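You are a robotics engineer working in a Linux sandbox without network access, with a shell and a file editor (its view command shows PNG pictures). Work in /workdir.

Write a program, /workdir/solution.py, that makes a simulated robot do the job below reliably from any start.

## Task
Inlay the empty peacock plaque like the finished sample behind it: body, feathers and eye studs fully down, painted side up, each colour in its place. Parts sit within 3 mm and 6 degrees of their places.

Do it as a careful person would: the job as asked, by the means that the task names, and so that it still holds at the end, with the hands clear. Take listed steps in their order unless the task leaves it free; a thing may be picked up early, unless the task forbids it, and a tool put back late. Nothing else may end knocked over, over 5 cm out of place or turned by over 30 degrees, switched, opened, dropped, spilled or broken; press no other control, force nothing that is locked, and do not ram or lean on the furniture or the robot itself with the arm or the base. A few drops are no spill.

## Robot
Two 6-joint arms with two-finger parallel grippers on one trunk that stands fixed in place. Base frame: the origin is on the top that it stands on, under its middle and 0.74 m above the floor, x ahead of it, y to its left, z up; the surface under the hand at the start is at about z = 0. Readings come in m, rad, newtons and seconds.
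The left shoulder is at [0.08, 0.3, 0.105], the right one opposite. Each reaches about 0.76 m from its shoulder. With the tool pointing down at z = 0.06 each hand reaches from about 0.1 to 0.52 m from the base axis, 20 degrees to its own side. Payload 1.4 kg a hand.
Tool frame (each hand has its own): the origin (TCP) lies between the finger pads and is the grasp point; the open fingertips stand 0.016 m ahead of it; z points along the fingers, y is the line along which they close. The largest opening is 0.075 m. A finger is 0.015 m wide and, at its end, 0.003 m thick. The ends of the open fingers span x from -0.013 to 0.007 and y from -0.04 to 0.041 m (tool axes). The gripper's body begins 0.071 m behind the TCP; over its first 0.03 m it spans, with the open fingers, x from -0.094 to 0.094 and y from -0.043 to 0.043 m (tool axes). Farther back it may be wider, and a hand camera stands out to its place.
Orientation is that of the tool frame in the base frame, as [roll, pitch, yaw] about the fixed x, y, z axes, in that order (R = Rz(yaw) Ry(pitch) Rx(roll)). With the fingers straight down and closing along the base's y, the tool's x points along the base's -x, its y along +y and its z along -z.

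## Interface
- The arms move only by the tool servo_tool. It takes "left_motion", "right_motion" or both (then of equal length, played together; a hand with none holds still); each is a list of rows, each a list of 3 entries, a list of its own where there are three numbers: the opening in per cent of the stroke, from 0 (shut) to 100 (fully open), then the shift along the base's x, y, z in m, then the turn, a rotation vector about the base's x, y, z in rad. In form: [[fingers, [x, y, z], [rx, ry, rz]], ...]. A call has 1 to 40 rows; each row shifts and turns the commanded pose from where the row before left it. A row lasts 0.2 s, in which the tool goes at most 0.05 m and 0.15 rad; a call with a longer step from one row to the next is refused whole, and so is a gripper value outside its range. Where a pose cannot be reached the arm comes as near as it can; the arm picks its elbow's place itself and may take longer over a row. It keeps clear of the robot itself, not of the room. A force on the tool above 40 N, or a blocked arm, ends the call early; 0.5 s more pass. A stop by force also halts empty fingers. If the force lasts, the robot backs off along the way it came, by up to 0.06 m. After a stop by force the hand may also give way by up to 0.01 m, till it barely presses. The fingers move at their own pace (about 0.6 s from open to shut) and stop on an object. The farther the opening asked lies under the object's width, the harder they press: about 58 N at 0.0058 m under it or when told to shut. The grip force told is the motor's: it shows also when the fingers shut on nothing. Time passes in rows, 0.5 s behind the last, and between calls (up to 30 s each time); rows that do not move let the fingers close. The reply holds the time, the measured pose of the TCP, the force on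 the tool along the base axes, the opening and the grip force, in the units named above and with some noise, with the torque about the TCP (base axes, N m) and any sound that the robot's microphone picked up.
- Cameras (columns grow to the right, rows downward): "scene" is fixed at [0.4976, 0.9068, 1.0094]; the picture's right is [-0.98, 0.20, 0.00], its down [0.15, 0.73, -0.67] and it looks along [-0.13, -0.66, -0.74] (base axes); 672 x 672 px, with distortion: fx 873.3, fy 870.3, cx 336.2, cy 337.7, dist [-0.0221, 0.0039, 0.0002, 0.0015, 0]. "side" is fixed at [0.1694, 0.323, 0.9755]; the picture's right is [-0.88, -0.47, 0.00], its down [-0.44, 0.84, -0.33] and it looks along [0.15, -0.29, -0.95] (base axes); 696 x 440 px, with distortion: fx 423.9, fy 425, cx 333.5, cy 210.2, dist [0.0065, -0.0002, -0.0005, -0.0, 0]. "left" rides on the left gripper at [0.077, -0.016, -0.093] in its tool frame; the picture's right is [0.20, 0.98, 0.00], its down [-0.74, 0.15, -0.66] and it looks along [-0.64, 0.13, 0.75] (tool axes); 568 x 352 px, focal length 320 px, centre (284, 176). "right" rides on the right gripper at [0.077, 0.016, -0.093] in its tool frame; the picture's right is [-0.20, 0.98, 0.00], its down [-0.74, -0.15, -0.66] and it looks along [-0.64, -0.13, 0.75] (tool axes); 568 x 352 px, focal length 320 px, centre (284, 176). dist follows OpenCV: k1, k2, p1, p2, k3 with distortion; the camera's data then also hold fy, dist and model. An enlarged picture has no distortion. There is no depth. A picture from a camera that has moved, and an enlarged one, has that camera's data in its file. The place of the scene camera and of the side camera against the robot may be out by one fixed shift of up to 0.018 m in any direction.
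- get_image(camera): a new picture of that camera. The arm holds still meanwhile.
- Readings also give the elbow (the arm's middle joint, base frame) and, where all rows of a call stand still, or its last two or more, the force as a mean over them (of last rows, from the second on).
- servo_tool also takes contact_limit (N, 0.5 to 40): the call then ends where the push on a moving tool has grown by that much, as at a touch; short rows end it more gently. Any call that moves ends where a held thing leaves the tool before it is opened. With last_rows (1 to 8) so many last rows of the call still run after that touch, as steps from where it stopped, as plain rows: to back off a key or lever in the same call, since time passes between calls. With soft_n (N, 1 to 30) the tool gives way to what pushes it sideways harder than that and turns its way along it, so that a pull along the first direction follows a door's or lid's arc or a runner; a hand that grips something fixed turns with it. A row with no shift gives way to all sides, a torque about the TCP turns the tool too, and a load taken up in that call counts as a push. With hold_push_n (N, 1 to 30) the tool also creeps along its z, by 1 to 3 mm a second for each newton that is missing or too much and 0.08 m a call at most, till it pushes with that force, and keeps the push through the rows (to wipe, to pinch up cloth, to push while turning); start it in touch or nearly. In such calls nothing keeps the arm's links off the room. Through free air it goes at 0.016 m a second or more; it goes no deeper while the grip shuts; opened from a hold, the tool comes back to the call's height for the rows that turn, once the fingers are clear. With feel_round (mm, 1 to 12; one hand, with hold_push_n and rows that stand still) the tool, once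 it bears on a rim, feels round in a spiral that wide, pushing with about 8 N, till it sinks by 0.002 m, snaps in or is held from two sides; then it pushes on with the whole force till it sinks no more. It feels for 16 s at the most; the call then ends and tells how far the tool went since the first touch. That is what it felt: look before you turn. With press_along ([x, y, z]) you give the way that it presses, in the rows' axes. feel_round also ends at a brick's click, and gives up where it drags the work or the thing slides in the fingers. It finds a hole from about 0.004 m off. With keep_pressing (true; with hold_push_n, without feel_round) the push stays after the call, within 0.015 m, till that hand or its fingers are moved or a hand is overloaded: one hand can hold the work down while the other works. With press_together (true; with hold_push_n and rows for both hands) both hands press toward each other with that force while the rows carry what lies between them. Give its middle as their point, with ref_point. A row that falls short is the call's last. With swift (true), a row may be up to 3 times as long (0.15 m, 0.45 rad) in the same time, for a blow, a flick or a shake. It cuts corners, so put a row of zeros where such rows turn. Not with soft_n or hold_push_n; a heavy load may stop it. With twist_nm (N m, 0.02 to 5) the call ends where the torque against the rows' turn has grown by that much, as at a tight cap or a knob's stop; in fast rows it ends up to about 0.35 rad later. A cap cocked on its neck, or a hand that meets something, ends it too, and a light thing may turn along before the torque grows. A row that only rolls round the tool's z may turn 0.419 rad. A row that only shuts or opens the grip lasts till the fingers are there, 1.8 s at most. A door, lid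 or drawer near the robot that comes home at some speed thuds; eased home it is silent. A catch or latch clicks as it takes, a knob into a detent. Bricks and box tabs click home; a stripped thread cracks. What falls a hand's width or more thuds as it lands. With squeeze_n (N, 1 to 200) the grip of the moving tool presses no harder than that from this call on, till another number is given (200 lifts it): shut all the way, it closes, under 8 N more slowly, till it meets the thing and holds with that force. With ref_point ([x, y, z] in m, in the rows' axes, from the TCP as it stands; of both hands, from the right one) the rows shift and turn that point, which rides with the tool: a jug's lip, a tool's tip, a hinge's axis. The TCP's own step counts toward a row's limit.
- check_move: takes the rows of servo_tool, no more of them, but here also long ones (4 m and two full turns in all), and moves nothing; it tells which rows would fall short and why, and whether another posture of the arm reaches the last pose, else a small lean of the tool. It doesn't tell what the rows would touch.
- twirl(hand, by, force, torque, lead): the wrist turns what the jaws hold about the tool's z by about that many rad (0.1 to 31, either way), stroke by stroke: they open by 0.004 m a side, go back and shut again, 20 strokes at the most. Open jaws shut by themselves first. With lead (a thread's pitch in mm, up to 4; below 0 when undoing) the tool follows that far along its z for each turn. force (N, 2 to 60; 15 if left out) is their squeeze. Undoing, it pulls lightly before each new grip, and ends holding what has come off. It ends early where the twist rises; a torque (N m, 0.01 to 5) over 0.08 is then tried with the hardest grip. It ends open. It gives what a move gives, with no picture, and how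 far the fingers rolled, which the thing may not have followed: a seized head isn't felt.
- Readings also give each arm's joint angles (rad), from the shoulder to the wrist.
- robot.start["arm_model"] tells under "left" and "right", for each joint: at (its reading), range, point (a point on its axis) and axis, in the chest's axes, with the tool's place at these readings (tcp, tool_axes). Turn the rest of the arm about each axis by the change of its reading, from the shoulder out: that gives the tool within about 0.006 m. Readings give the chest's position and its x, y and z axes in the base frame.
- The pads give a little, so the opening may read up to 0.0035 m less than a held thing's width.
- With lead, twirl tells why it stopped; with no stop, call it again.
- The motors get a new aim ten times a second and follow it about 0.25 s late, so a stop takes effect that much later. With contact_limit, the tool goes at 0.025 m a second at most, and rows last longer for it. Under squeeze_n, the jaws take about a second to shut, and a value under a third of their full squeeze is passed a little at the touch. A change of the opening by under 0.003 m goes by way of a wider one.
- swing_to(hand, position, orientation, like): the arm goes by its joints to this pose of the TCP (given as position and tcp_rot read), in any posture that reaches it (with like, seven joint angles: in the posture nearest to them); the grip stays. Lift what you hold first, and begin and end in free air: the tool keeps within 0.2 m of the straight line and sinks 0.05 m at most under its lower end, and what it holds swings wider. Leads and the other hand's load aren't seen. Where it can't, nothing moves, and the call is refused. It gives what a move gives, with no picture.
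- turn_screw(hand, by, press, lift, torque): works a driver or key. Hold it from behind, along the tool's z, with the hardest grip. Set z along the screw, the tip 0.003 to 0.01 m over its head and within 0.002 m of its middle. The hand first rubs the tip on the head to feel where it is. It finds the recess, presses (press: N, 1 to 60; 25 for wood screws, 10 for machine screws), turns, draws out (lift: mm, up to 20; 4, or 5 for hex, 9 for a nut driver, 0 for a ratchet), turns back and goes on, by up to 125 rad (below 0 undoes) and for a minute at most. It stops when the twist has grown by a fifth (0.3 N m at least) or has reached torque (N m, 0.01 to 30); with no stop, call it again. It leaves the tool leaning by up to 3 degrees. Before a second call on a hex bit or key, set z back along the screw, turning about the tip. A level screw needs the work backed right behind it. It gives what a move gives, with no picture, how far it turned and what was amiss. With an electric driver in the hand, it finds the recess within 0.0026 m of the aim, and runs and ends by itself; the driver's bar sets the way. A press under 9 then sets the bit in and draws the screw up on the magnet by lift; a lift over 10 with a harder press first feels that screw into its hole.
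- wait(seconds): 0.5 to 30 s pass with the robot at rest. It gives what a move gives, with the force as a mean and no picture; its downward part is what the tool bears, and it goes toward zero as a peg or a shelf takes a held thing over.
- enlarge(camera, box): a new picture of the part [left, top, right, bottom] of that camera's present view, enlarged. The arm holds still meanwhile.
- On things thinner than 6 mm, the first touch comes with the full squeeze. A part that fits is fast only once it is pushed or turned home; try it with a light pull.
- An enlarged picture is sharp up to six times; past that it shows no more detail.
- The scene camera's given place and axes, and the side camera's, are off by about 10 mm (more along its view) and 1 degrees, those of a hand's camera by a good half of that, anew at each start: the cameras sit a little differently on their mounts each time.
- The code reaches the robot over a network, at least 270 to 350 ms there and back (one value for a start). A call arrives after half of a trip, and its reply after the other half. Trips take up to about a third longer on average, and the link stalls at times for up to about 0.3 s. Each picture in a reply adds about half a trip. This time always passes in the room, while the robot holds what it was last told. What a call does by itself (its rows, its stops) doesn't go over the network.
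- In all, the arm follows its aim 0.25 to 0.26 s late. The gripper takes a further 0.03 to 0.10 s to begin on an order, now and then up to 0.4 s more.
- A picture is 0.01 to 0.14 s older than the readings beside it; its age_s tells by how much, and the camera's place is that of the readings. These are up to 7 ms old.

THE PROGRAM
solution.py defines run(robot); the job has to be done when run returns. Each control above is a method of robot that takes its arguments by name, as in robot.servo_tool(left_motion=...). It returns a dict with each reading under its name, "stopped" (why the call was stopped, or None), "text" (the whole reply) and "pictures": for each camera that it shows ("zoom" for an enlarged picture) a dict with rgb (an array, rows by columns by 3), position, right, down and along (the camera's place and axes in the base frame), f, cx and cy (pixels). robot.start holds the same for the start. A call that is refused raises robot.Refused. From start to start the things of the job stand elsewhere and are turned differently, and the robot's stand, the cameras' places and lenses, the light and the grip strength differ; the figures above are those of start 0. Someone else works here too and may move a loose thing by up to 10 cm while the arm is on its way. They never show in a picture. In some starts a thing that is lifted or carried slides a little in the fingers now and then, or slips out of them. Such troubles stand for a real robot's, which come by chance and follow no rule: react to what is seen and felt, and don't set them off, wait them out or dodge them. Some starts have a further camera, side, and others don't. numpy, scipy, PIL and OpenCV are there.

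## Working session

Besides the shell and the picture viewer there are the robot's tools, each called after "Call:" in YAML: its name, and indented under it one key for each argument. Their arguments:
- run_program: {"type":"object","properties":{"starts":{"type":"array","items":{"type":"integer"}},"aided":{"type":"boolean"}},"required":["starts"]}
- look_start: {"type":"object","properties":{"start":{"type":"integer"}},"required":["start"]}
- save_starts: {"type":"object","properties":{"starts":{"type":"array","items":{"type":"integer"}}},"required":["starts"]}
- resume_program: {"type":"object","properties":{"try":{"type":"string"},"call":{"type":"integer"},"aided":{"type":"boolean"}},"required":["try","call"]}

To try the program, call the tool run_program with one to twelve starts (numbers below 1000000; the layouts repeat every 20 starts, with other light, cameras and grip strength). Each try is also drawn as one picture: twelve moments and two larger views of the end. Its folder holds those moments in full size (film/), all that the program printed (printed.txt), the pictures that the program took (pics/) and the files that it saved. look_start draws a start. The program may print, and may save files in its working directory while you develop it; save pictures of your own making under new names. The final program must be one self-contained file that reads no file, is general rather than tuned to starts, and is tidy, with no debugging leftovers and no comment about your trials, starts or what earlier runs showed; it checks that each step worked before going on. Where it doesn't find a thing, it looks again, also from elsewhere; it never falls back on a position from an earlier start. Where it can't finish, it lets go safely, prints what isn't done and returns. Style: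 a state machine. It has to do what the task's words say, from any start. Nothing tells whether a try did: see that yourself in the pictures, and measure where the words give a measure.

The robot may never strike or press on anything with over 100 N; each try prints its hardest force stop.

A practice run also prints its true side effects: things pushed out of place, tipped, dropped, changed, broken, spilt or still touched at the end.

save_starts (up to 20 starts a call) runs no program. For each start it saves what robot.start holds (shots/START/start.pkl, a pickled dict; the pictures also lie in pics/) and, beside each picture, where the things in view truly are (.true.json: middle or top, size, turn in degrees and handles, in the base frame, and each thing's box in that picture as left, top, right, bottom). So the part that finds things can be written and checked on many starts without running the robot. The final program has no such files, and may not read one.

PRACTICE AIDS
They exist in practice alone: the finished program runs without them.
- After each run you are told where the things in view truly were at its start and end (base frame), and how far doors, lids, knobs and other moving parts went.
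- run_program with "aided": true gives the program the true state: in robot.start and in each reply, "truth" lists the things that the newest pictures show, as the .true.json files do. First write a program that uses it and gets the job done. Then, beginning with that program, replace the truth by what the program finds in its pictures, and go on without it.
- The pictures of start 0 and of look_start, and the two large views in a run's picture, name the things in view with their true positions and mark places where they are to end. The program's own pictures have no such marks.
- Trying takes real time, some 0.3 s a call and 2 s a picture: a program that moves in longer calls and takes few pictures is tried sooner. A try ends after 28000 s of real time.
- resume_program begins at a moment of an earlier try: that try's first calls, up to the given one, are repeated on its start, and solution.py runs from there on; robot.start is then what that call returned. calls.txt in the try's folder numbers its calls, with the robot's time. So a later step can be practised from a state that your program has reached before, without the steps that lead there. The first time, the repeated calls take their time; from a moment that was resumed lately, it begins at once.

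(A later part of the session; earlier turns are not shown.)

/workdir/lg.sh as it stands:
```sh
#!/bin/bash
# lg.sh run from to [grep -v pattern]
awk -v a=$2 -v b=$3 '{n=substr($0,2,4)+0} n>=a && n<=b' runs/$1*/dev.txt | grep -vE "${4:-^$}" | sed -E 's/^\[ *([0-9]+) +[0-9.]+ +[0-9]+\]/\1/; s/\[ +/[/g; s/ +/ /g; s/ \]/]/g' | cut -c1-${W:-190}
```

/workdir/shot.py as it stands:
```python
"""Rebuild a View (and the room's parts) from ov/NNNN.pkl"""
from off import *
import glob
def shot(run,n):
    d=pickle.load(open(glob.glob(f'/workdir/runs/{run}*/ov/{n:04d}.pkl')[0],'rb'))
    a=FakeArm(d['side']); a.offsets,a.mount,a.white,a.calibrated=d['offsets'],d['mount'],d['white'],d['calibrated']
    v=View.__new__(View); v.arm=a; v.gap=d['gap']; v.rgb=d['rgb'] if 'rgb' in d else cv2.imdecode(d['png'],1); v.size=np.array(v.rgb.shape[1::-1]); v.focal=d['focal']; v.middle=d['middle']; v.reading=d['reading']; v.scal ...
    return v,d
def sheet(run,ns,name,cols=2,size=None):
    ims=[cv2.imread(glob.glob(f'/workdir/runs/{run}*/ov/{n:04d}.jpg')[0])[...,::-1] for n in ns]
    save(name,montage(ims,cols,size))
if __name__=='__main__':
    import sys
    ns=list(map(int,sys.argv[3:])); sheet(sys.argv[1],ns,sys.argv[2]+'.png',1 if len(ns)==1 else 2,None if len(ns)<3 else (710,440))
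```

```bash
cd /workdir && W=150 ./lg.sh 013_start121 151 156; W=170 ./lg.sh 013_start126 364 382; W=170 ./lg.sh 013_start129 174 197
```

```text
151 servo l 13 g100 [-96.1 55.9 33.2] [-30.6 50.8 63.9] -> [257.1 -50.8 123.2] F [3.6 -2.8 0.8] gap 74.9 
152 look l x1.0 q [-42. 9. 21. -60. -34. 63.]
152 det purple [351.5 -156.5 3.1 -0.6 -0.3 -63.8] q220 
152 det pink [280.5 -77.4 -0.1 -0.2 0.3 0.] q133 
152 det pink [429.8 -101.1 0.3 -0. 0.2 -0.] q163 
152 det orange [545.3 -146.5 -0.7 -0. -0. 0.] q50 
152 det yellow [248.3 -131.7 0.4 -0.2 0.2 -0.] q143 
152 STATE CHOOSE missing {} known 13
152 STATE APPROACH feather 2 purple at [351.5 -156.5 3.1 -0.6 -0.3 -63.8] seat left tilt 22 cost 3.0 goal [392.8 271.4 20. 0. 0. 49.8]
153 servo l 13 g75 [72.5 -92.7 -43.7] [26.6 -55.2 -63.6] -> [329.8 -141.5 84.2] F [-2.7 4.1 -1.3] gap 56.2 
154 look l x1.0 q [-58. 48. -43. -27. -3. -10.]
154 det purple [350.2 -159.2 3.4 -0.8 -0.7 -63.6] q121 
154 det pink [425.9 -101. 3.5 -0.5 0.3 0.] q165 
154 det orange [543.3 -147.5 2. -0.2 0.3 0.] q171 
154 det yellow [616. -156.9 1.8 -0.2 0.1 0.] q148 
154 fit approach purple [349.8 -158.6 4. -1.6 -0.9 -63.8] moved [-0.7 -0.2 0.6 -0.6 -0.5 -0.2] s0.79 n163
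154 STATE GRIP 
155 servo l 10 g75 [6.2 -22.9 -34.8] [-0.6 -0.7 0.2] -> [335.6 -165.1 46.9] F [-1.4 2.5 -0.8] gap 56.2 
156 servo l 4 g75 [0.4 0.7 -17.5] [-0.6 0.1 0.] -> [336.5 -165.3 27.6] F [3.3 -2.3 0.2] gap 56.2 
364 look l x1.0 q [-48. 48. -39. -22. 2. 1.]
364 fit sight_held teal [395.3 -58.8 36.1 0.1 1. -47.7] moved [0.6 -0.1 0.4 -0.4 0.4 0.8] s0.95 n148
364 fit sight_seat cream [322.1 25. 29.3 -0. -0.3 -1.2] moved [-0.8 -2. 1.3 -0. -0.3 -0.8] s0.69 n61
365 servo l 9 g0 [-0.5 -1.8 -0.5] [-0.5 -1.1 -1.5] -> [389.2 -50.9 58.5] F [-1.6 1.1 -0.2] gap 40.2 rel [0.4 0.4 12.2 -0. 0. -0.1] tips 9.0 
366 servo l 8 g0 [-0.4 0. 1.4] [-0. -0. 0.1] -> [388.6 -50.3 62.5] F [-0.7 0.5 -0.4] gap 40.2 rel [-0.3 0.4 16.3 -0. -0.2 0.] tips 9.0 
367 servo l 8 g0 [0. -0.3 -1.3] [0.1 0.1 -0.] -> [388.6 -51.2 62.7] F [1.1 -1.7 0.6] gap 40.2 rel [0.3 -0.2 16.5 -0. -0.1 -0.1] tips 9.0 
368 servo l 8 g0 [0. 0.2 -1.5] [0. 0. 0.] -> [389.1 -50.8 60.9] F [-0.5 2.1 -1.6] gap 40.2 rel [0.3 0.4 14.6 -0. -0. -0.] tips 9.0 
368 STATE INSERT 
369 servo l 5 g0 [-0.4 -0. -6.6] [0. 0. 0.] -> [389.3 -51.3 55.5] F [0.7 -0.6 0.5] gap 40.2 rel [0.8 0.2 9.2 -0. -0. -0.1] tips 9.0 
370 servo l 7 g0 [-0.6 0.5 -7.2] [0. 0. 0.1] -> [388.8 -51.4 53.2] F [3.3 -3.6 6.3] gap 40.2 rel [0.7 -0.2 7. 0. -0.5 -0.1] tips 9.0 
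371 servo l 35 g0 [-0.6 0.4 1.2] [0.2 0.2 -0.1] -> [389.8 -54. 52.7] F [-1.4 1.5 0.2] gap 40.2 rel [3.8 -1.4 6.8 -0.5 -1.4 -0.] tips 9.0 
372 servo l 35 g0 [1. -2.6 -0.5] [-1. -0.2 0.] -> [390.7 -56.7 52.8] F [-2.9 1.8 -0.6] gap 40.2 rel [6.8 -2.5 7.1 -0.5 -2.3 -0.1] tips 9.0 
373 servo l 35 g0 [0.9 -2.7 0.1] [-0.7 -0.5 -0.] -> [391.1 -58.7 53.] F [1.8 -3. 1.7] gap 40.2 rel [8.8 -3.5 7.5 -0.7 -3. -0.] tips 9.0 
374 servo l 3 g0 [1.8 -3.5 5.2] [-1.2 -0.9 0.1] -> [390.9 -60.1 53.2] F [6.7 -6.4 2.9] gap 40.2 rel [9.9 -4.6 7.8 -0.7 -3.3 -0.1] tips 9.0 
375 servo l 10 g0 [-2.2 9.3 7.1] [3. 1.6 0.1] -> [387.3 -49.9 57.1] F [-1.9 0.3 -0.4] gap 40.2 rel [-1.8 -0.4 10.7 -0. 0.6 -0.1] tips 9.0 
375 STATE ALIGN 
376 look l x1.0 q [-48. 46. -36. -25. 3. -0.]
376 fit sight_held teal [392.7 -58.6 33.5 2. 3.6 -48.9] moved [-1.5 0. 0.6 0.1 3.7 0.2] s0.92 n141
376 fit sight_seat cream [324.5 24.6 29.2 0.1 0.3 -0.] moved [1.6 -2.3 1.2 0.1 0.3 0.3] s0.81 n69
377 servo l 11 g0 [5.5 0.1 1.] [-3.2 -2.1 1.] -> [393.3 -50.4 60.4] F [-4.4 4. -0.8] gap 40.2 rel [0.8 -0.1 16.4 0.1 -0.3 0.] tips 8.2 
378 servo l 8 g0 [-0.4 0.5 -1.9] [0.1 0.2 -0.] -> [392.1 -48.5 54.8] F [-1.2 1.4 -0.6] gap 40.2 rel [-1.6 0.2 10.7 -0.1 0.3 0.1] tips 8.2 
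379 servo l 8 g0 [0.4 -0.8 2.] [-0.1 -0.2 -0.1] -> [392.6 -50.2 58.7] F [-1.8 2.2 -0.8] gap 40.2 rel [0.1 -0.5 14.7 0.1 -0.1 -0.1] tips 8.2 
380 look l x1.0 q [-47. 42. -29. -32. 2. 0.]
380 fit sight_held teal [399. -59.6 35.8 -0.1 0.5 -48.] moved [-0.3 -0.1 0.2 -0.3 0.3 -0.1] s0.91 n140
380 fit sight_seat cream [324.4 23.2 28.7 0.2 0.3 -1.1] moved [1.4 -3.7 0.7 0.2 0.3 -0.7] s0.65 n51
381 servo l 8 g0 [-1.3 -2.4 -1.6] [0.2 -0.3 -0.9] -> [391.3 -52.1 55.4] F [-0.8 1. -0.6] gap 40.2 rel [-0.6 0.3 12.2 -0.1 0.2 0.1] tips 7.9 
382 servo l 8 g0 [-0. -0.4 1.4] [-0.1 -0.2 -0.1] -> [391.1 -53.2 57.6] F [0. 0.8 -0.6] gap 40.2 rel [0.3 -0.6 14.5 -0.1 -0.2 -0.1] tips 7.9 
382 STATE INSERT 
174 look r x1.0 q [58. 54. -45. -19. -16. 104.]
174 fit sight_held green [413.4 96.8 33.1 1.5 0.6 -15.7] moved [-0.3 0.5 -0.6 1.2 0.6 0.2] s0.68 n124
174 fit sight_held green [408.7 98.1 39.6 2.7 18.5 -18.3] moved [3.5 0.5 5.4 0.4 -10.2 -2.8] s0.49 n79
174 fit sight_held green [413. 97.5 32.4 3.1 1.2 -15.6] moved [5.1 1.1 -0.8 2.6 -12.9 0.6] s0.69 n123
174 fit sight_held green [413.2 97.5 32.5 3.3 0.9 -15.6] moved [-0.7 1.2 -1.2 2.9 1.2 0.3] s0.69 n123
174 fit sight_held green [413.2 97.5 32.6 3.3 0.8 -15.6] moved [-6.6 1.2 -0.2 3.1 15.4 0.1] s0.70 n124
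174 fit sight_held green [414.9 97.2 27.5 -2. -20.6 -10.] moved [-12.9 1.4 -3.2 2.2 7.8 5.6] s0.39 n74
174 fit sight_held green [408.7 98.1 39.6 2.6 18.5 -18.3] moved [-0.9 0.4 9.5 0.3 -10.3 -2.8] s0.48 n77
174 fit sight_held green [413. 97.6 32.3 3.2 1.2 -15.6] moved [1.8 1.1 4.2 2.6 -12.9 0.6] s0.69 n122
174 fit sight_held green [413.1 97.5 32.4 3.2 1.1 -15.6] moved [-2.8 1.1 4.4 2.8 1.3 0.4] s0.70 n124
174 fit sight_held green [414.2 97.6 28. 1.6 -5. -12.2] moved [-7.3 1.5 1.1 2.6 9.4 3.6] s0.41 n77
174 fit sight_held green [416.2 96. 29.3 -5.5 -26.7 -9.1] moved [-9.6 0.5 3.5 0. 1.2 6.9] s0.36 n63
174 fit sight_seat cream [304.7 127.2 28.2 0.3 0.3 -0.1] moved [-0.2 -1.4 0.2 0.3 0.3 -0.3] s0.90 n219
175 servo r 10 g0 [-0. -0.5 0.5] [-3. -0.2 -0.7] -> [419.5 102.4 60.4] F [6.5 9.7 0.9] gap 39.9 rel [0.5 -1.5 11.1 -0.4 0.1 -0.3] tips 6.9 
176 servo r 8 g0 [-0.2 1.2 2.5] [0.3 -0.2 0.2] -> [419.7 105.5 67.] F [-1.6 -3.8 -0.6] gap 39.9 rel [-0.1 2. 17.4 0.6 -0. 0.1] tips 6.9 
177 servo r 8 g0 [-0.2 -1. -2.1] [-0.3 0.1 -0.1] -> [417.5 103.6 58.8] F [-4.5 -7.9 -2.4] gap 39.9 rel [-1.7 -1. 9.4 -0.5 0.1 0.2] tips 6.9 
178 servo r 8 g0 [1.1 0.2 2.8] [0.3 -0.1 -0.1] -> [419.8 103.6 63.] F [0.6 0.4 -0.6] gap 39.9 rel [0.5 -0. 13.5 0.1 -0.1 -0.1] tips 6.9 
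178 STATE INSERT 
179 servo r 4 g0 [-0.5 0.4 -5.5] [-0. 0.1 0.1] -> [419.3 103.9 58.1] F [1.8 2. -0.2] gap 39.9 rel [-0. -0. 8.7 -0. -0.1 -0.1] tips 6.9 
180 servo r 7 g0 [0. 0. -6.6] [0.1 0.1 0.1] -> [420.1 103.8 55.3] F [2.9 3.2 2.] gap 39.9 rel [0.7 0.1 5.8 0.2 0.1 -0.2] tips 6.9 
181 servo r 35 g0 [-0.6 -1. -0.5] [-0.2 0.6 -0.2] -> [419.7 102.4 56.5] F [-2.5 -3.7 -0.8] gap 39.9 rel [0.7 -1.4 7.1 0.1 0.2 -0.4] tips 6.9 
182 servo r 35 g0 [-0.4 -1.4 1.2] [-0.1 0.1 -0.2] -> [418.3 101.2 57.1] F [-2.5 -3.1 -0.3] gap 39.9 rel [-0.5 -3. 7.7 -0.1 0.6 -0.5] tips 6.9 
183 servo r 35 g0 [-1.4 -1.2 0.6] [-0.1 0.5 -0.1] -> [417.3 99.7 57.9] F [-1.9 -4.2 -1.8] gap 39.9 rel [-1.1 -4.8 8.6 -0.3 0.8 -0.8] tips 6.9 
184 servo r 2 g0 [0.3 -0.7 5.8] [0.3 -0.3 -0.2] -> [416.8 99.1 61.2] F [-1.3 -3.3 -0.4] gap 39.9 rel [-1.4 -5.5 12. -0.4 0.8 -0.8] tips 6.9 
185 servo r 9 g0 [2.5 4.8 2.3] [0.2 -1. 0.7] -> [419.1 104. 64.1] F [-0.5 0.4 0.7] gap 39.9 rel [-0.3 0.2 14.6 0.2 -0. -0.1] tips 6.9 
185 STATE ALIGN 
186 look r x1.0 q [58. 59. -54. -12. -18. 102.]
186 fit sight_held green [412.3 96.5 33.4 0.5 1.8 -16.1] moved [-0.8 -0.1 -0.8 -0.2 1.5 0.1] s0.70 n124
186 fit sight_seat cream [303.7 128.5 28.8 0.3 0.4 0.2] moved [-1.2 -0. 0.8 0.3 0.4 0.] s0.95 n178
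187 servo r 9 g0 [-0.6 1.6 0.6] [-0.4 -1.3 0.2] -> [418.4 105.9 62.3] F [0.6 4.3 2.] gap 39.9 rel [-0.4 0.2 11.6 -0.1 0.2 0.2] tips 7.9 
188 servo r 8 g0 [0.1 -0.2 1.9] [0. -0.2 -0.1] -> [418.2 105.4 63.4] F [0.3 0.2 0.] gap 39.9 rel [-0.3 -0.3 12.8 -0.2 -0.1 -0.] tips 7.9 
188 STATE INSERT 
189 servo r 4 g0 [0.4 0.3 -4.7] [0.2 -0. 0.] -> [418.3 105.1 58.7] F [5.3 9.5 1.1] gap 39.9 rel [-0.1 -0.7 8.1 -0.2 -0.1 -0.] tips 7.9 
190 servo r 7 g0 [0.3 0.6 -6.] [0.2 -0. 0.] -> [418.9 106.3 55.3] F [2. 4.4 1.7] gap 39.9 rel [0.2 0.7 4.6 0.2 -0.1 -0.] tips 7.9 
191 servo r 35 g0 [-1.3 -0.8 -2.3] [-0.5 0.4 -0.1] -> [418.9 105.3 54.7] F [-3.2 -5.7 -1.3] gap 39.9 rel [0.6 -0.2 4. 0.3 -0.4 -0.2] tips 7.9 
192 servo r 35 g0 [-0. -1. -0.6] [0. -0.3 -0.2] -> [417.3 104.4 54.4] F [-2.4 -4.6 -1.5] gap 39.9 rel [-0.8 -1.6 3.8 0.2 -0.3 -0.2] tips 7.9 
193 servo r 16 g0 [-1.6 -0.9 -4.1] [-0.1 0.1 0.1] -> [416.6 104.8 51.8] F [-1.5 -4.3 -1.] gap 39.9 rel [-1.5 -1.3 1.1 0.5 -0.4 -0.] tips 7.9 
193 STATE RELEASE 
194 servo r 2 g0 [0.4 1. 5.2] [0.7 -0.7 0.1] -> [417.8 104.4 52.8] F [5. 10. 1.8] gap 39.9 
195 servo r 3 g64 [0. 0. 0.] [0. 0. 0.] -> [416.7 104.4 52.5] F [1.9 2.8 0.1] gap 47.9 {'squeeze_n': 30.0} 
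196 servo r 5 g64 [-0.4 -0.6 40.] [-0. 0. 0.] -> [416.2 103.5 95.4] F [-2.2 -4.4 -2.9] gap 47.9 
197 servo r 2 g64 [0. 0.1 12.4] [1.1 -1.1 -0.1] -> [415.7 103.8 100.3] F [1.5 3.7 1.5] gap 47.9 
197 STATE CHECK 
```

```bash
cd /workdir && cat src/g_planning.py
```

```text
# ------------------------------------------------------------------------------- planning

TRAVEL_MARGIN = 14 * MM
LOOK_HEIGHT = 0.055        # of the hand over its grip, when it looks at a part
CLEAR_HEIGHT = 0.02        # of the hand over its grip, at which the fingertips clear the part
SLANTS = {BODY: np.array([0, 35, -35]) * DEG, FEATHER: np.array([0, 17, -17]) * DEG, STUD: [0.0]}
GRIP_WIDTH = {BODY: 46 * MM, FEATHER: 42 * MM, STUD: 20 * MM}
TIP_HEIGHT = {BODY: 10 * MM, FEATHER: 10 * MM, STUD: 21.5 * MM}     # of the fingertips over a part's base
PICK_SPARE, RELEASE_SPARE = 7 * MM, 3 * MM                          # between an open finger and the part
TILTS = np.array([-50, -42, -35, -28, -22, -16, -8, 0, 10, 20]) * DEG
SPINS = turn("z", np.arange(0, 360, 15) * DEG)


def joint_path(*postures):
    """Postures at short, even steps along straight lines in joint space."""
    legs = [np.linspace(a, b, 2 + int(np.abs(b - a).max() / 0.04))[1:] for a, b in zip(postures, postures[1:])]
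    return np.concatenate([postures[:1]] + legs)


def is_clear(room, arm, path, margin, **options):
    """Whether a path keeps the margin; near its ends it need only be as clear as they are."""
    if (arm.slack(path) < min(0.01, arm.slack(path[0]))).any():
        return False
    gaps = room.clearance(arm, path, max(arm.gap, arm.opening), **options)
    tcp = arm.tool(path)[:, :3, 3]
    needed = [gaps[end] - 2 * MM + 0.25 * norm(tcp - tcp[end], axis=1) for end in (0, -1)]
    return bool((gaps >= np.minimum(margin, np.minimum(*needed))).all())


def route(room, arm, start, goal, **options):
    """A clear path between two postures, by way of raised ones if need be."""
    if not np.isfinite([start, goal]).all():
        raise Setback("a pose is out of reach")
    margin = TRAVEL_MARGIN if arm.calibrated else 2 * TRAVEL_MARGIN
    random = np.random.default_rng(0)
    paths = [joint_path(start, goal)]
    for lift in np.arange(1, 60) * 0.012:
        raised = np.array([0, -0.6, -0.6, 0, 0, 0]) * lift
        stray = random.normal(0, 0.4 * lift, (2, 6))
        vias = np.array([start, goal]) + raised + stray, (start + goal)[None] / 2 + raised + stray[:1]
        paths += [joint_path(start, *np.clip(via, JOINT_LOW + 0.12, JOINT_HIGH - 0.12), goal) for via in vias]
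    for path in paths:
        if is_clear(room, arm, path, margin, **options):
            return path
    raise Setback(f"the {arm.name} arm finds no clear way")


def carry_route(room, arm, part, in_hand, goal):
    """A clear path between raised postures that takes a held part to the pose, as low and level as can be."""
    load = apply(in_hand, part.shape.corners[::2])
    options = dict(but=[part], load=load)
    tools = arm.pose, goal @ inv(in_hand)
    for height in (0.046, 0.054, 0.066, 0.08, 0.1):
        ends = np.array([within_reach(arm, shift(0, 0, max(0, height - apply(tool, load)[:, 2].min())) @ tool)
                         for tool in tools])
        postures = arm.joints(ends)
        if (arm.slack(postures) < 0.01).any():
            continue
        free = joint_path(*postures)
        loose = arm.tool(free) @ in_hand
        steady = np.linspace(loose[0], loose[-1], len(loose))
        level = upright(loose, steady[:, 2, :3]) @ loose
        level[:, :2, 3], level[:, 2, 3] = loose[:, :2, 3], steady[:, 2, 3]
        for path in (arm.joints(level @ inv(in_hand)), free):
            if (arm.slack(path) > 0.01).all() and room.clearance(arm, path, arm.gap, **options).min() > 11 * MM:
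                return path
    return route(room, arm, *[arm.joints(within_reach(arm, shift(0, 0, 0.04) @ tool)) for tool in tools], **options)


def upright(pose, up=(0.0, 0.0, 1.0)):
    """The least rotation after which the pose's own direction `up` points upward."""
    now = unit((pose[..., :3, :3] @ np.asarray(up)[..., None])[..., 0])
    axis = np.cross(now, [0, 0, 1.0])
    vector = unit(axis) * np.arctan2(norm(axis, axis=-1), now[..., 2])[..., None]
    return pose_of(np.concatenate([0 * vector, vector], -1))


class Viewpoints:
    """A stock of postures from which an arm's camera can look at the table."""

    def __init__(self, arm):
        low, high = [-1.5, -0.9, -0.85, -1.3, -0.8, -1.9], [1.5, 0.9, 0.7, -0.15, 0.8, 1.9]
        postures = np.random.default_rng(1).uniform(low, high, (25000, 6))
        tools = arm.tool(postures)
        keep = (np.abs(tools[:, 2, 3] - 0.22) < 0.13) & (tools[:, 2, 2] < -0.45) & (tools[:, 0, 3] > 0.08)
        self.arm, self.postures = arm, postures[keep]
        self.cameras = tools[keep] @ arm.told_mount
        self.free = np.zeros(PICTURE[::-1], np.float32)
        self.free[14:-14, 14:-14] = 1
        for rings in finger_rings(STROKE):
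            local = apply(inv(arm.told_mount), rings[1:].reshape(-1, 3))
            hull = cv2.convexHull(np.int32(local[:, :2] / local[:, 2:] * FOCAL + PICTURE / 2))
            cv2.fillConvexPoly(self.free, hull, 0)
            cv2.polylines(self.free, [hull], True, 0, 30)

    def coverage(self, points, farthest=0.45, normal=(0, 0, 1.0)):
        """For each posture, which of the points it shows from near enough and not too flat."""
        local = apply(inv(self.cameras), points)
        pixels = local[..., :2] / np.maximum(local[..., 2:], 0.01) * FOCAL + PICTURE / 2
        distance = norm(local, axis=-1)
        height = (self.cameras[:, :3, 3] @ normal)[:, None] - points @ normal
        return (sample(self.free, pixels) > 0.5) & (distance < farthest) & (height > 0.55 * distance)

    def visit(self, room, merits, tried):
        """Go to the best clear posture unlike those tried; returns whether there was one."""
        arm = self.arm
        merits = merits / max(merits.max(), 1e-9) * (1 - 0.04 * np.abs(self.postures - arm.posture).max(1))
        for posture in tried:
            merits = merits * ramp(np.abs(self.postures - posture).max(1), 0.15, 0.5)
        best = np.argsort(-merits)[:400]
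        best = best[merits[best] > 0.01]
        margin = 1.4 * TRAVEL_MARGIN if arm.calibrated else 2.2 * TRAVEL_MARGIN
        clear = best[room.clearance(arm, self.postures[best], STROKE) > margin] if len(best) else best
        for posture in self.postures[clear[:6]]:
            tried.append(posture)
            try:
                travel(room, arm, posture)
                return True
            except Setback:
                continue
        return False


def travel(room, arm, goal):
    """Move an empty hand to a posture."""
    path = route(room, arm, arm.posture, goal)
    if tight(arm, path) and not arm.can_follow(path):
        raise Setback(f"the {arm.name} arm would meet itself")
    arm.follow(path[1:], 0.045)


def tight(arm, path):
    """Whether the hand comes so near its own arm that the robot should be asked first."""
    links = arm.links(path)
    return bool(((self_gap(arm, links, placed(links[-1], hand_balls(arm, arm.opening))) < 0.025)
                 | (path[:, 2] > 0.62)).any())


def fingertips_at(hands, x, height):
    """Hand orientations made into poses with the fingers' lowest few millimetres over x, at that height."""
    zs = np.linspace(FINGER[-1, 0], FINGER[-2, 0], 12)
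    edges = np.array([[np.interp(z, FINGER[:, 0], FINGER[:, side]), 0, z] for z in zs for side in (1, 2)])
    heights = apply(hands, edges)[..., 2]
    low = heights < heights.min(1, keepdims=True) + 7 * MM
    middles = apply(hands, ((edges * low[..., None]).sum(1) / low.sum(1)[:, None])[:, None])[:, 0]
    return shift(x - middles[:, 0], -middles[:, 1], height - heights.min(1)) @ hands


def grips(shape):
    """Tool poses in a part's frame, their tilts about the closing line, and their slants in plan."""
    slants, flips, tilts = grid(SLANTS[shape], [0.0] if shape is STUD else [0.0, math.pi], TILTS)
    hands = turn("z", slants + flips) @ turn("y", math.pi + tilts)
    return fingertips_at(hands, -2 * MM * (shape is FEATHER), TIP_HEIGHT[shape]), tilts, slants


def within_reach(arm, pose):
    """The pose, with the fingers swung away from the arm's foot or toward it as far as it takes to be reached."""
    x, y = unit(pose[:2, 3] - arm.foot[:2])
    poses = pose_of(np.outer(sorted(np.arange(-30, 31) * DEG, key=abs), [0, 0, 0, y, -x, 0])) @ pose
    poses[:, :3, 3] = pose[:3, 3]
    return poses[(arm.slack(arm.joints(poses)) > 0.04).argmax()]


def tool_costs(room, arm, tools, opening, but):
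    """What it costs to bring the hand down to each of the poses; infinite where it cannot be done."""
    postures = arm.joints(shift(0, 0, 4 * MM) @ tools)
    slack = np.minimum(arm.slack(postures), arm.slack(arm.joints(shift(0, 0, CLEAR_HEIGHT) @ tools)))
    usable = slack > 0.05
    for refused in arm.refused:
        usable &= np.abs(np.nan_to_num(postures) - refused).max(-1) > 0.12
    costs = np.full(usable.shape, np.inf)
    if usable.any():
        postures = postures[usable]
        gaps = room.clearance(arm, postures, opening, but, with_partner=False)
        body_gaps = room.gap(placed(arm.tool(postures), hand_balls(arm, 0)[-15:]), but).min(-1)
        costs[usable] = np.where(gaps > 3.5 * MM, 0, np.inf) + (
            2 * ramp(gaps, 6 * MM, 3.5 * MM) + 2 * ramp(body_gaps, 18 * MM, 4 * MM)
            + ramp(slack[usable], 0.2, 0.05) + ramp(postures[:, 2], 0.55, 0.9) + 2 * ramp(postures[:, 2], -0.6, -1.05)
            + 0.05 * np.abs(postures[:, 5]))
    return costs


def grip_costs(room, arm, part, poses, spare):
    """The cost of each grip on a part at each of the poses, with so much room beside each finger.

    A stud can be gripped from any side: the best side counts, and is returned too.
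    """
    sides = SPINS if part.shape is STUD else SPINS[:1]
    tools = (poses[:, None] @ sides)[:, :, None] @ grips(part.shape)[0]
    costs = tool_costs(room, arm, tools, GRIP_WIDTH[part.shape] + 2 * spare, [part])
    return costs.min(1), sides[costs.argmin(1)]


def staging_poses(room, part, headings):
    """Free places on the table where a part can be put down to be gripped anew, each at the headings."""
    x, y = grid(np.arange(0.12, 0.5, 0.015), np.arange(-0.4, 0.41, 0.015))
    spots = np.c_[x, y, np.full(len(x), 5 * MM), np.full(len(x), part.shape.radius - 0.015)]
    roomy = room.gap(spots, [part])
    feet = np.array([norm(spots[:, :2] - arm.foot[:2], axis=1) for arm in room.arms])
    rank = np.abs(feet.min(0) - 0.32) + 0.5 * feet.max(0) - 3 * roomy
    chosen = []
    for index in np.argsort(rank):
        if roomy[index] > 0.02 and len(chosen) < 12 and all(norm(spots[index, :2] - c) > 0.055 for c in chosen):
            chosen.append(spots[index, :2])
    poses = [shift(*spot) @ spin @ shift(*-part.shape.centre[:2]) for spot in chosen for spin in headings]
    return np.array(poses).reshape(-1, 4, 4)


def grounded(shape, pose):
    """The pose's attitude, with the shape's middle over the origin and its lowest point at z = 0."""
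    return shift(*-apply(pose, shape.centre)[:2], -apply(pose, shape.corners)[:, 2].min()) @ pose


@dataclass
class Transfer:
    """One carry: the arm, its grip in the part's frame, and the pose in which it leaves the part."""

    arm: Arm
    grip: np.ndarray
    goal: np.ndarray
    kind: str      # "seat", "stage", "tip" or "drag"
    cost: float


def plan_transfer(room, part, seat):
    """The first carry of the cheapest way to bring a part to the seat's pose, or None."""
    hands, tilts, slants = grips(part.shape)
    awkward = (tilts / (30 * DEG)) ** 2 + 1.0 * (slants != 0)
    picks = [grip_costs(room, arm, part, part.pose[None], PICK_SPARE) for arm in room.arms]
    places = [grip_costs(room, arm, part, seat[None], RELEASE_SPARE) for arm in room.arms]
    pick = np.array([costs[0] for costs, _ in picks]) + awkward
    place = np.array([costs[0] for costs, _ in places]) + 3 * awkward + 50 * ramp(-tilts, 26 * DEG, 60 * DEG)
    onward, stop = place, np.full(place.shape, -1)
    headings = SPINS[:1] if part.shape is STUD else SPINS[::2]
    stages = staging_poses(room, part, headings) if (pick + place).min() > 4 else []
    if len(stages):
        stops = [grip_costs(room, arm, part, stages, PICK_SPARE) for arm in room.arms]
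        there = np.array([costs for costs, _ in stops])
        for _ in range(2):
            through = there + 3 + (there + awkward + onward[:, None]).min((0, 2))[:, None]
            onward, stop = np.minimum(place, through.min(1)), np.where(place <= through.min(1), -1, through.argmin(1))
    total = pick + onward
    side, grip = np.unravel_index(total.argmin(), total.shape)
    if not np.isfinite(total[side, grip]):
        return None
    index = stop[side, grip]
    stance = picks[side][1][0, grip]
    goal = seat @ places[side][1][0, grip] if index < 0 else stages[index] @ stops[side][1][index, grip]
    return Transfer(room.arms[side], stance @ hands[grip], goal @ inv(stance), "seat" if index < 0 else "stage",
                    total[side, grip])


def cheapest(options):
    return min((option for option in options if np.isfinite(option.cost)), key=lambda o: o.cost, default=None)


def plan_landing(room, arm, part, in_hand, stages, kind):
    """The carry that leaves a part, held in this way, in the handiest of the poses."""
    costs = tool_costs(room, arm, stages @ inv(in_hand), GRIP_WIDTH[part.shape] + 2 * RELEASE_SPARE, [part])
    costs += 3 * norm(stages[:, :2, 3] - part.pose[:2, 3], axis=1)
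    if not len(costs):
        return Transfer(arm, inv(in_hand), part.pose, kind, np.inf)
    return Transfer(arm, inv(in_hand), stages[costs.argmin()], kind, costs.min())


def plan_set_down(room, arm, part, in_hand):
    """A carry that leaves a held part on a free place of the table, level or else as it is held; or None."""
    spots = staging_poses(room, part, SPINS[::2])
    as_held = shift(*part.shape.centre[:2]) @ grounded(part.shape, arm.pose @ in_hand)
    return (cheapest([plan_landing(room, arm, part, in_hand, spots, "stage")])
            or cheapest([plan_landing(room, arm, part, in_hand, spots @ as_held, "tip")]))


def plan_tip(room, part):
    """A carry that turns a fallen stud toward upright, far enough for it to tip the rest of the way; or None.

    Where the hand cannot lean toward the stud's top for that, it first lays the stud down another way round.
    """
    axis = part.pose[:3, 2]
    lying = abs(axis[2]) < 0.9
    frames = shift(*part.middle[:2]) @ (turn("z", [math.atan2(axis[1], axis[0])]) if lying else SPINS[::2])
    ways = [(swing, 180 * (tilt < 0), tilt) for swing in (80, 74, 68) for tilt in (22, 27, 32, -40, -46)]
    ways += [(0, flip, tilt) for flip in (0, 180) for tilt in (15, 0, -20, -35) if lying]
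    spots = staging_poses(room, part, SPINS[::2])
    options = []
    for frame, (swing, flip, tilt), arm in product(frames, np.array(ways) * DEG, room.arms):
        hand = turn("z", [flip]) @ turn("y", math.pi + tilt)
        tool = frame @ fingertips_at(hand, 2 * MM * lying, part.middle[2] - 4.5 * MM)
        pick = tool_costs(room, arm, tool, GRIP_WIDTH[STUD] + 2 * PICK_SPARE, [part])[0]
        if np.isfinite(pick):
            stages = spots @ grounded(STUD, turn("y", -min(swing, lean(part.pose))) @ inv(frame) @ part.pose)
            facing = (unit(arm.foot[:2] - stages[:, :2, 3]) * stages[:, :2, 2]).sum(1) > -0.1
            option = plan_landing(room, arm, part, inv(tool[0]) @ part.pose, stages[facing | (swing > 0)], "tip")
            options.append(replace(option, cost=option.cost + pick + 10 * (90 * DEG - swing)))
    return cheapest(options)


def plan_drag(room, part):
    """A way to pull a feather that cannot be gripped to a better place by its hole, or None."""
    spins, tilts = grid(np.arange(0, 360, 15) * DEG, np.array([-35, -25, -15, -5, 5]) * DEG)
    hooks = fingertips_at(turn("z", spins) @ turn("y", math.pi + tilts), 0, FEATHER.height - 7 * MM)
    options = []
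    for pull in 0.06 * SPINS[:, :3, 0]:
        sweep = shift(*np.outer(pull, [0.5, 1])) @ part.pose
        corners = placed(sweep, np.c_[FEATHER.corners, np.zeros(len(FEATHER.corners))])
        roomy = room.gap(corners + [0, 0, 4 * MM, 0], [part]).min()
        away = [norm(sweep[-1, :2, 3] - arm.foot[:2]) for arm in room.arms]
        for arm in room.arms if roomy > 0 else []:
            costs = tool_costs(room, arm, np.array([part.pose, *sweep])[:, None] @ hooks, 0, [part]).max(0)
            costs += (tilts / (30 * DEG)) ** 2 + 100 * abs(min(away) - 0.3) + 4 * ramp(roomy, 0.02, 0)
            options.append(Transfer(arm, hooks[costs.argmin()], sweep[-1], "drag", costs.min()))
    return cheapest(options)
```

```bash
cd /workdir && python3 shot.py 013_start126 c5_a 364 380 177 136
```

```text
(no output)
```

View /workdir/viz/c5_a.png

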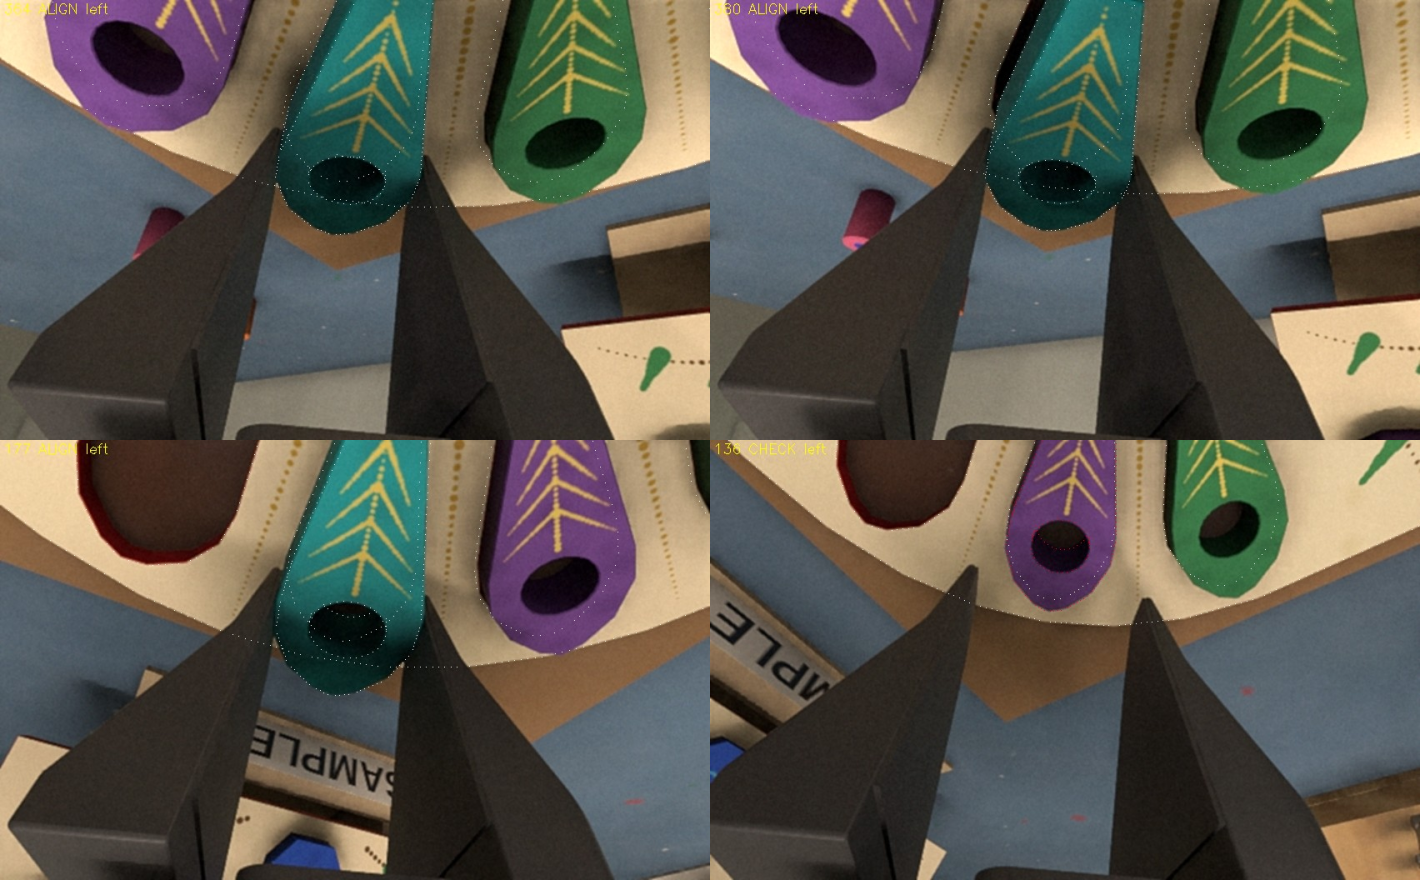

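```bash
cd /workdir && cat src/c_vision.py
```

```text
# --------------------------------------------------------------------------------- vision

# Hue range in degrees, saturation range and least brightness of each paint, after white balance.
PAINTS = {
    "green": (112, 158, 0.33, 1.1, 0.04), "teal": (160, 193, 0.48, 1.1, 0.04),
    "blue": (214, 242, 0.50, 1.1, 0.04), "purple": (250, 318, 0.28, 1.1, 0.04),
    "pink": (322, 357, 0.36, 0.78, 0.08), "orange": (12, 31, 0.68, 1.1, 0.08),
    "yellow": (35, 58, 0.62, 1.1, 0.08), "cream": (29, 62, 0.14, 0.46, 0.33),
    "table": (178, 222, 0.06, 0.46, 0.08), "dark": (-60, 420, -0.1, 1.1, -0.1),
}
FEATHER_PAINTS = ("green", "teal", "purple")
STUD_PAINTS = ("pink", "orange", "yellow")
SHAPE_OF = {"blue": BODY, **dict.fromkeys(FEATHER_PAINTS, FEATHER), **dict.fromkeys(STUD_PAINTS, STUD)}
CREAM = np.array([1.0, 0.9, 0.73])
GAMMA = 2.2
PICTURE, FOCAL = np.array([568, 352]), 320.0     # of a hand camera, in pixels


def sample(image, pixels, beyond=0.0):
    """Interpolated values of an image at pixel positions."""
    count = pixels.size // 2
    table = np.zeros((count // 256 + 1, 256, 2), np.float32)
    table.reshape(-1, 2)[:count] = pixels.reshape(-1, 2)
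    values = cv2.remap(image, table, None, cv2.INTER_LINEAR, borderValue=(beyond,) * 3)
    return values.reshape((-1,) + image.shape[2:])[:count].reshape(pixels.shape[:-1] + image.shape[2:])


class View:
    """A hand camera's picture, placed by the arm's present calibration."""

    def __init__(self, arm, picture, gap):
        self.arm, self.gap = arm, gap
        self.rgb = np.asarray(picture["rgb"])
        self.size = np.array(self.rgb.shape[1::-1])
        self.focal = picture["f"]
        self.middle = np.array([picture["cx"], picture["cy"]]) - 0.5
        told = shift(*picture["position"])
        told[:3, :3] = np.c_[picture["right"], picture["down"], picture["along"]]
        self.reading = arm.joints(pose_of(vector_of(told)) @ inv(arm.told_mount))
        self.scale = self.focal / FOCAL
        self.robot = np.zeros((0, 4))
        self.refresh()

    def refresh(self):
        """Take up a changed calibration."""
        self.tool = self.arm.tool(self.reading + self.arm.offsets)
        self.place(self.tool @ self.arm.mount)
        self.paints = {}
        for name in ("hsv", "light", "blocked"):
            self.__dict__.pop(name, None)

    def place(self, pose):
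        self.pose, self.from_base, self.eye = pose, inv(pose), pose[:3, 3]

    def project(self, points):
        local = apply(self.from_base, points)
        pixels = local[..., :2] / np.maximum(local[..., 2:], 5 * MM) * self.focal + self.middle
        return np.clip(pixels, -8000, 8000)

    def relative(self, fit):
        return replace(fit, pose=self.from_base @ fit.pose)

    def point_at(self, pixel, z):
        """Where the ray through a pixel meets the level z, or None."""
        ray = self.pose[:3, :3] @ [*(pixel - self.middle) / self.focal, 1]
        return self.eye + ray * (z - self.eye[2]) / ray[2] if ray[2] < -0.15 else None

    @cached_property
    def light(self):
        return cv2.GaussianBlur(np.float32(self.rgb / 255) ** GAMMA, (0, 0), 0.8)

    @cached_property
    def hsv(self):
        balanced = self.rgb * np.float32(self.arm.white / 255)
        return cv2.cvtColor(cv2.GaussianBlur(balanced, (0, 0), 0.8), cv2.COLOR_RGB2HSV)

    def paint(self, name):
        """How surely each pixel shows the paint, from 0 to 1."""
        if name not in self.paints:
            hue, saturation, value = np.moveaxis(self.hsv, -1, 0)
            first, last, pale, deep, dim = PAINTS[name]
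            off = np.abs((hue - (first + last) / 2 + 180) % 360 - 180) - (last - first) / 2
            sure = (ramp(off, 3, -3) * ramp(saturation, pale - 0.05, pale + 0.05)
                    * ramp(saturation, deep + 0.05, deep - 0.05) * ramp(value, dim - 0.02, dim + 0.02))
            self.paints[name] = np.float32(sure * ramp(value, 0.42, 0.32) if name == "dark" else sure)
        return self.paints[name]

    @cached_property
    def blocked(self):
        """1 where the fingers or the arms may be in the way."""
        mask = np.zeros(self.rgb.shape[:2], np.float32)
        for rings in finger_rings(self.gap):
            pixels = np.int32(self.project(apply(self.tool, rings)))
            for pair in zip(pixels, pixels[1:]):
                cv2.fillConvexPoly(mask, cv2.convexHull(np.vstack(pair)), 1)
        for ball in self.robot:
            depth = apply(self.from_base, ball[:3])[2]
            if depth > ball[3]:
                radius = 1.2 * self.focal * ball[3] / depth
                cv2.circle(mask, tuple(map(int, self.project(ball[:3]))), int(radius), 1, -1)
        width = 2 * int(self.scale * (2 if self.arm.calibrated else 24)) + 1
        return cv2.dilate(mask, cv2.getStructuringElement(cv2.MORPH_ELLIPSE, (width, width)))

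    def sees(self, points):
        return sample(self.blocked, self.project(points), 1.0) < 0.5

    def silhouette(self, shape, pose, border):
        """A prism's silhouette as a small mask, and the pixel at which the mask begins."""
        pixels = np.clip(self.project(apply(pose, shape.corners)), -self.size, 2 * self.size)
        corner = np.floor(pixels.min(0)) - border
        mask = np.zeros(np.int32(pixels.max(0) - corner + border + 1)[::-1], np.uint8)
        fine = lambda points: np.int32((self.project(apply(pose, points)) - corner) * 16)
        for z in (0, shape.height):
            cv2.fillPoly(mask, [fine(at_height(loop, z)) for loop in shape.loops], 1, shift=4)
        for face in fine(shape.faces):
            cv2.fillConvexPoly(mask, face, 1, shift=4)
        return mask, corner


def hidden(view, points, others, margin):
    """Which points the other shapes, given with their poses, screen from the camera."""
    screened = np.zeros(len(points), bool)
    for shape, pose in others:
        screened |= shape.hides(apply(inv(pose), points), apply(inv(pose), view.eye), margin)
    return screened


def unhidden(view, points, others, margin):
    return points[~hidden(view, points, others, margin)]


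@dataclass
class Fit:
    """A fitted pose, its covariance in its own axes, and how well the edges bear it out."""

    pose: np.ndarray
    covariance: np.ndarray
    support: float
    count: int

    @property
    def good(self):
        return self.support > 0.55 and self.count >= 25


def find_edges(view, shape, paint, pose, others, reach):
    """Search across the shape's visible edges, reach pixels either way, for their places in the view.

    A wide search goes by the paint's border, a narrow one by the sharpest change of colour.
    Returns the model points, the pixels found, the normals and which searches succeeded.
    """
    points, tangents, outward, outline = shape.edges(apply(inv(pose), view.eye))
    world = apply(pose, points)
    keep = view.sees(world) & (outline | (reach <= 4))
    keep[keep] = ~hidden(view, world[keep], others, 1.2 * MM)
    points, world, outline = points[keep], world[keep], outline[keep]
    if not len(points):
        return points, np.zeros((0, 2)), np.zeros((0, 2)), np.zeros(0, bool)
    pixels = view.project(world)
    along = unit(view.project(apply(pose, points + 0.1 * MM * tangents[keep])) - pixels)
    normals = np.c_[along[:, 1], -along[:, 0]]
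    normals *= np.where(((view.project(apply(pose, points + 0.1 * MM * outward[keep])) - pixels)
                         * normals).sum(1) < 0, -1, 1)[:, None]
    step, band = (reach / 12, 4) if reach > 4 else (0.5, 5)
    offsets = np.arange(-round(reach / step) - band, round(reach / step) + band + 1) * step
    lines = pixels[:, None] + offsets[:, None] * normals[:, None]
    total = np.cumsum(sample(view.paint(paint), lines), 1)
    inner = (total[:, band:-band] - total[:, :-2 * band]) / band
    if reach > 4:
        strength, least = inner - (total[:, 2 * band:] - total[:, band:-band]) / band, 0.35
    else:
        light = sum(sample(view.light, lines + k * along[:, None]) for k in (-1.5, 0, 1.5)) / 3
        change = light[:, band + 1:-band + 1] - light[:, band - 1:-band - 1]
        change /= GAMMA * (light.mean(1, keepdims=True) + 0.002) ** (1 - 1 / GAMMA)
        strength, least = norm(change, axis=-1), 0.012
    offsets = offsets[band:-band]
    favour = np.exp(-0.5 * (offsets / reach) ** 2) * (1 if reach > 4 else 0.3 + inner)
    best = np.clip((strength * favour).argmax(1), 1, len(offsets) - 2)
    rows = np.arange(len(best))
    before, peak, after = (strength[rows, best + k] for k in (-1, 0, 1))
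    nudge = np.clip(0.5 * (before - after) / np.minimum(before - 2 * peak + after, -1e-6), -1, 1)
    found = pixels + (offsets[best] + step * (nudge + 0.5 * (reach > 4)))[:, None] * normals
    valid = (peak > least) & (sample(view.blocked, found, 1.0) < 0.5)
    if reach <= 4:
        within = found[:, None] - np.array([1.2, 2.7, 4 * view.scale])[:, None] * normals[:, None]
        valid &= sample(view.paint(paint), within).max(1) > 0.2
    return points, found, normals, valid


def fit_pose(views, shape, paint, pose, spread, others=(), reach=20):
    """Fit a shape's pose to its edges in the views.

    spread is the uncertainty of the given pose along and about its own axes, others are the
    shapes and poses that may hide it, and reach is how many plain pixels it may be off.
    """
    start, prior = pose, np.diag(np.asarray(spread, float) ** -2)
    widest = reach * max(view.scale for view in views)
    reaches = [r for r in widest * 0.72 ** np.arange(12) if r > 4.5] + [4, 4, 3, 2.5]
    for reach in reaches:
        edges = [find_edges(view, shape, paint, pose, others, reach) for view in views]
        for _ in range(3):
            information, misses = prior.copy(), []
            pull = prior @ vector_of(inv(start) @ pose)
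            for view, (points, found, normals, valid) in zip(views, edges):
                points, found, normals = points[valid], found[valid], normals[valid]
                to_camera = view.from_base @ pose
                local = apply(to_camera, points)
                depth = np.maximum(local[:, 2:], 5 * MM)
                miss = ((local[:, :2] / depth * view.focal + view.middle - found) * normals).sum(1)
                slope = np.c_[normals, -(normals * local[:, :2] / depth).sum(1)] * view.focal / depth
                slope = slope @ to_camera[:3, :3]
                jacobian = np.c_[slope, np.cross(points, slope)]
                width = 0.25 * reach
                weight = 1 / (1 + (miss / width) ** 2) / (2 * width) ** 2
                information += jacobian.T @ (jacobian * weight[:, None])
                pull += jacobian.T @ (weight * miss)
                misses.append(miss)
            pose = pose @ pose_of(-np.linalg.solve(information, pull))
    count = int((np.abs(np.concatenate(misses)) < 1.3).sum())
    return Fit(pose, inv(information), count / max(1, sum(len(e[0]) for e in edges)), count)
```

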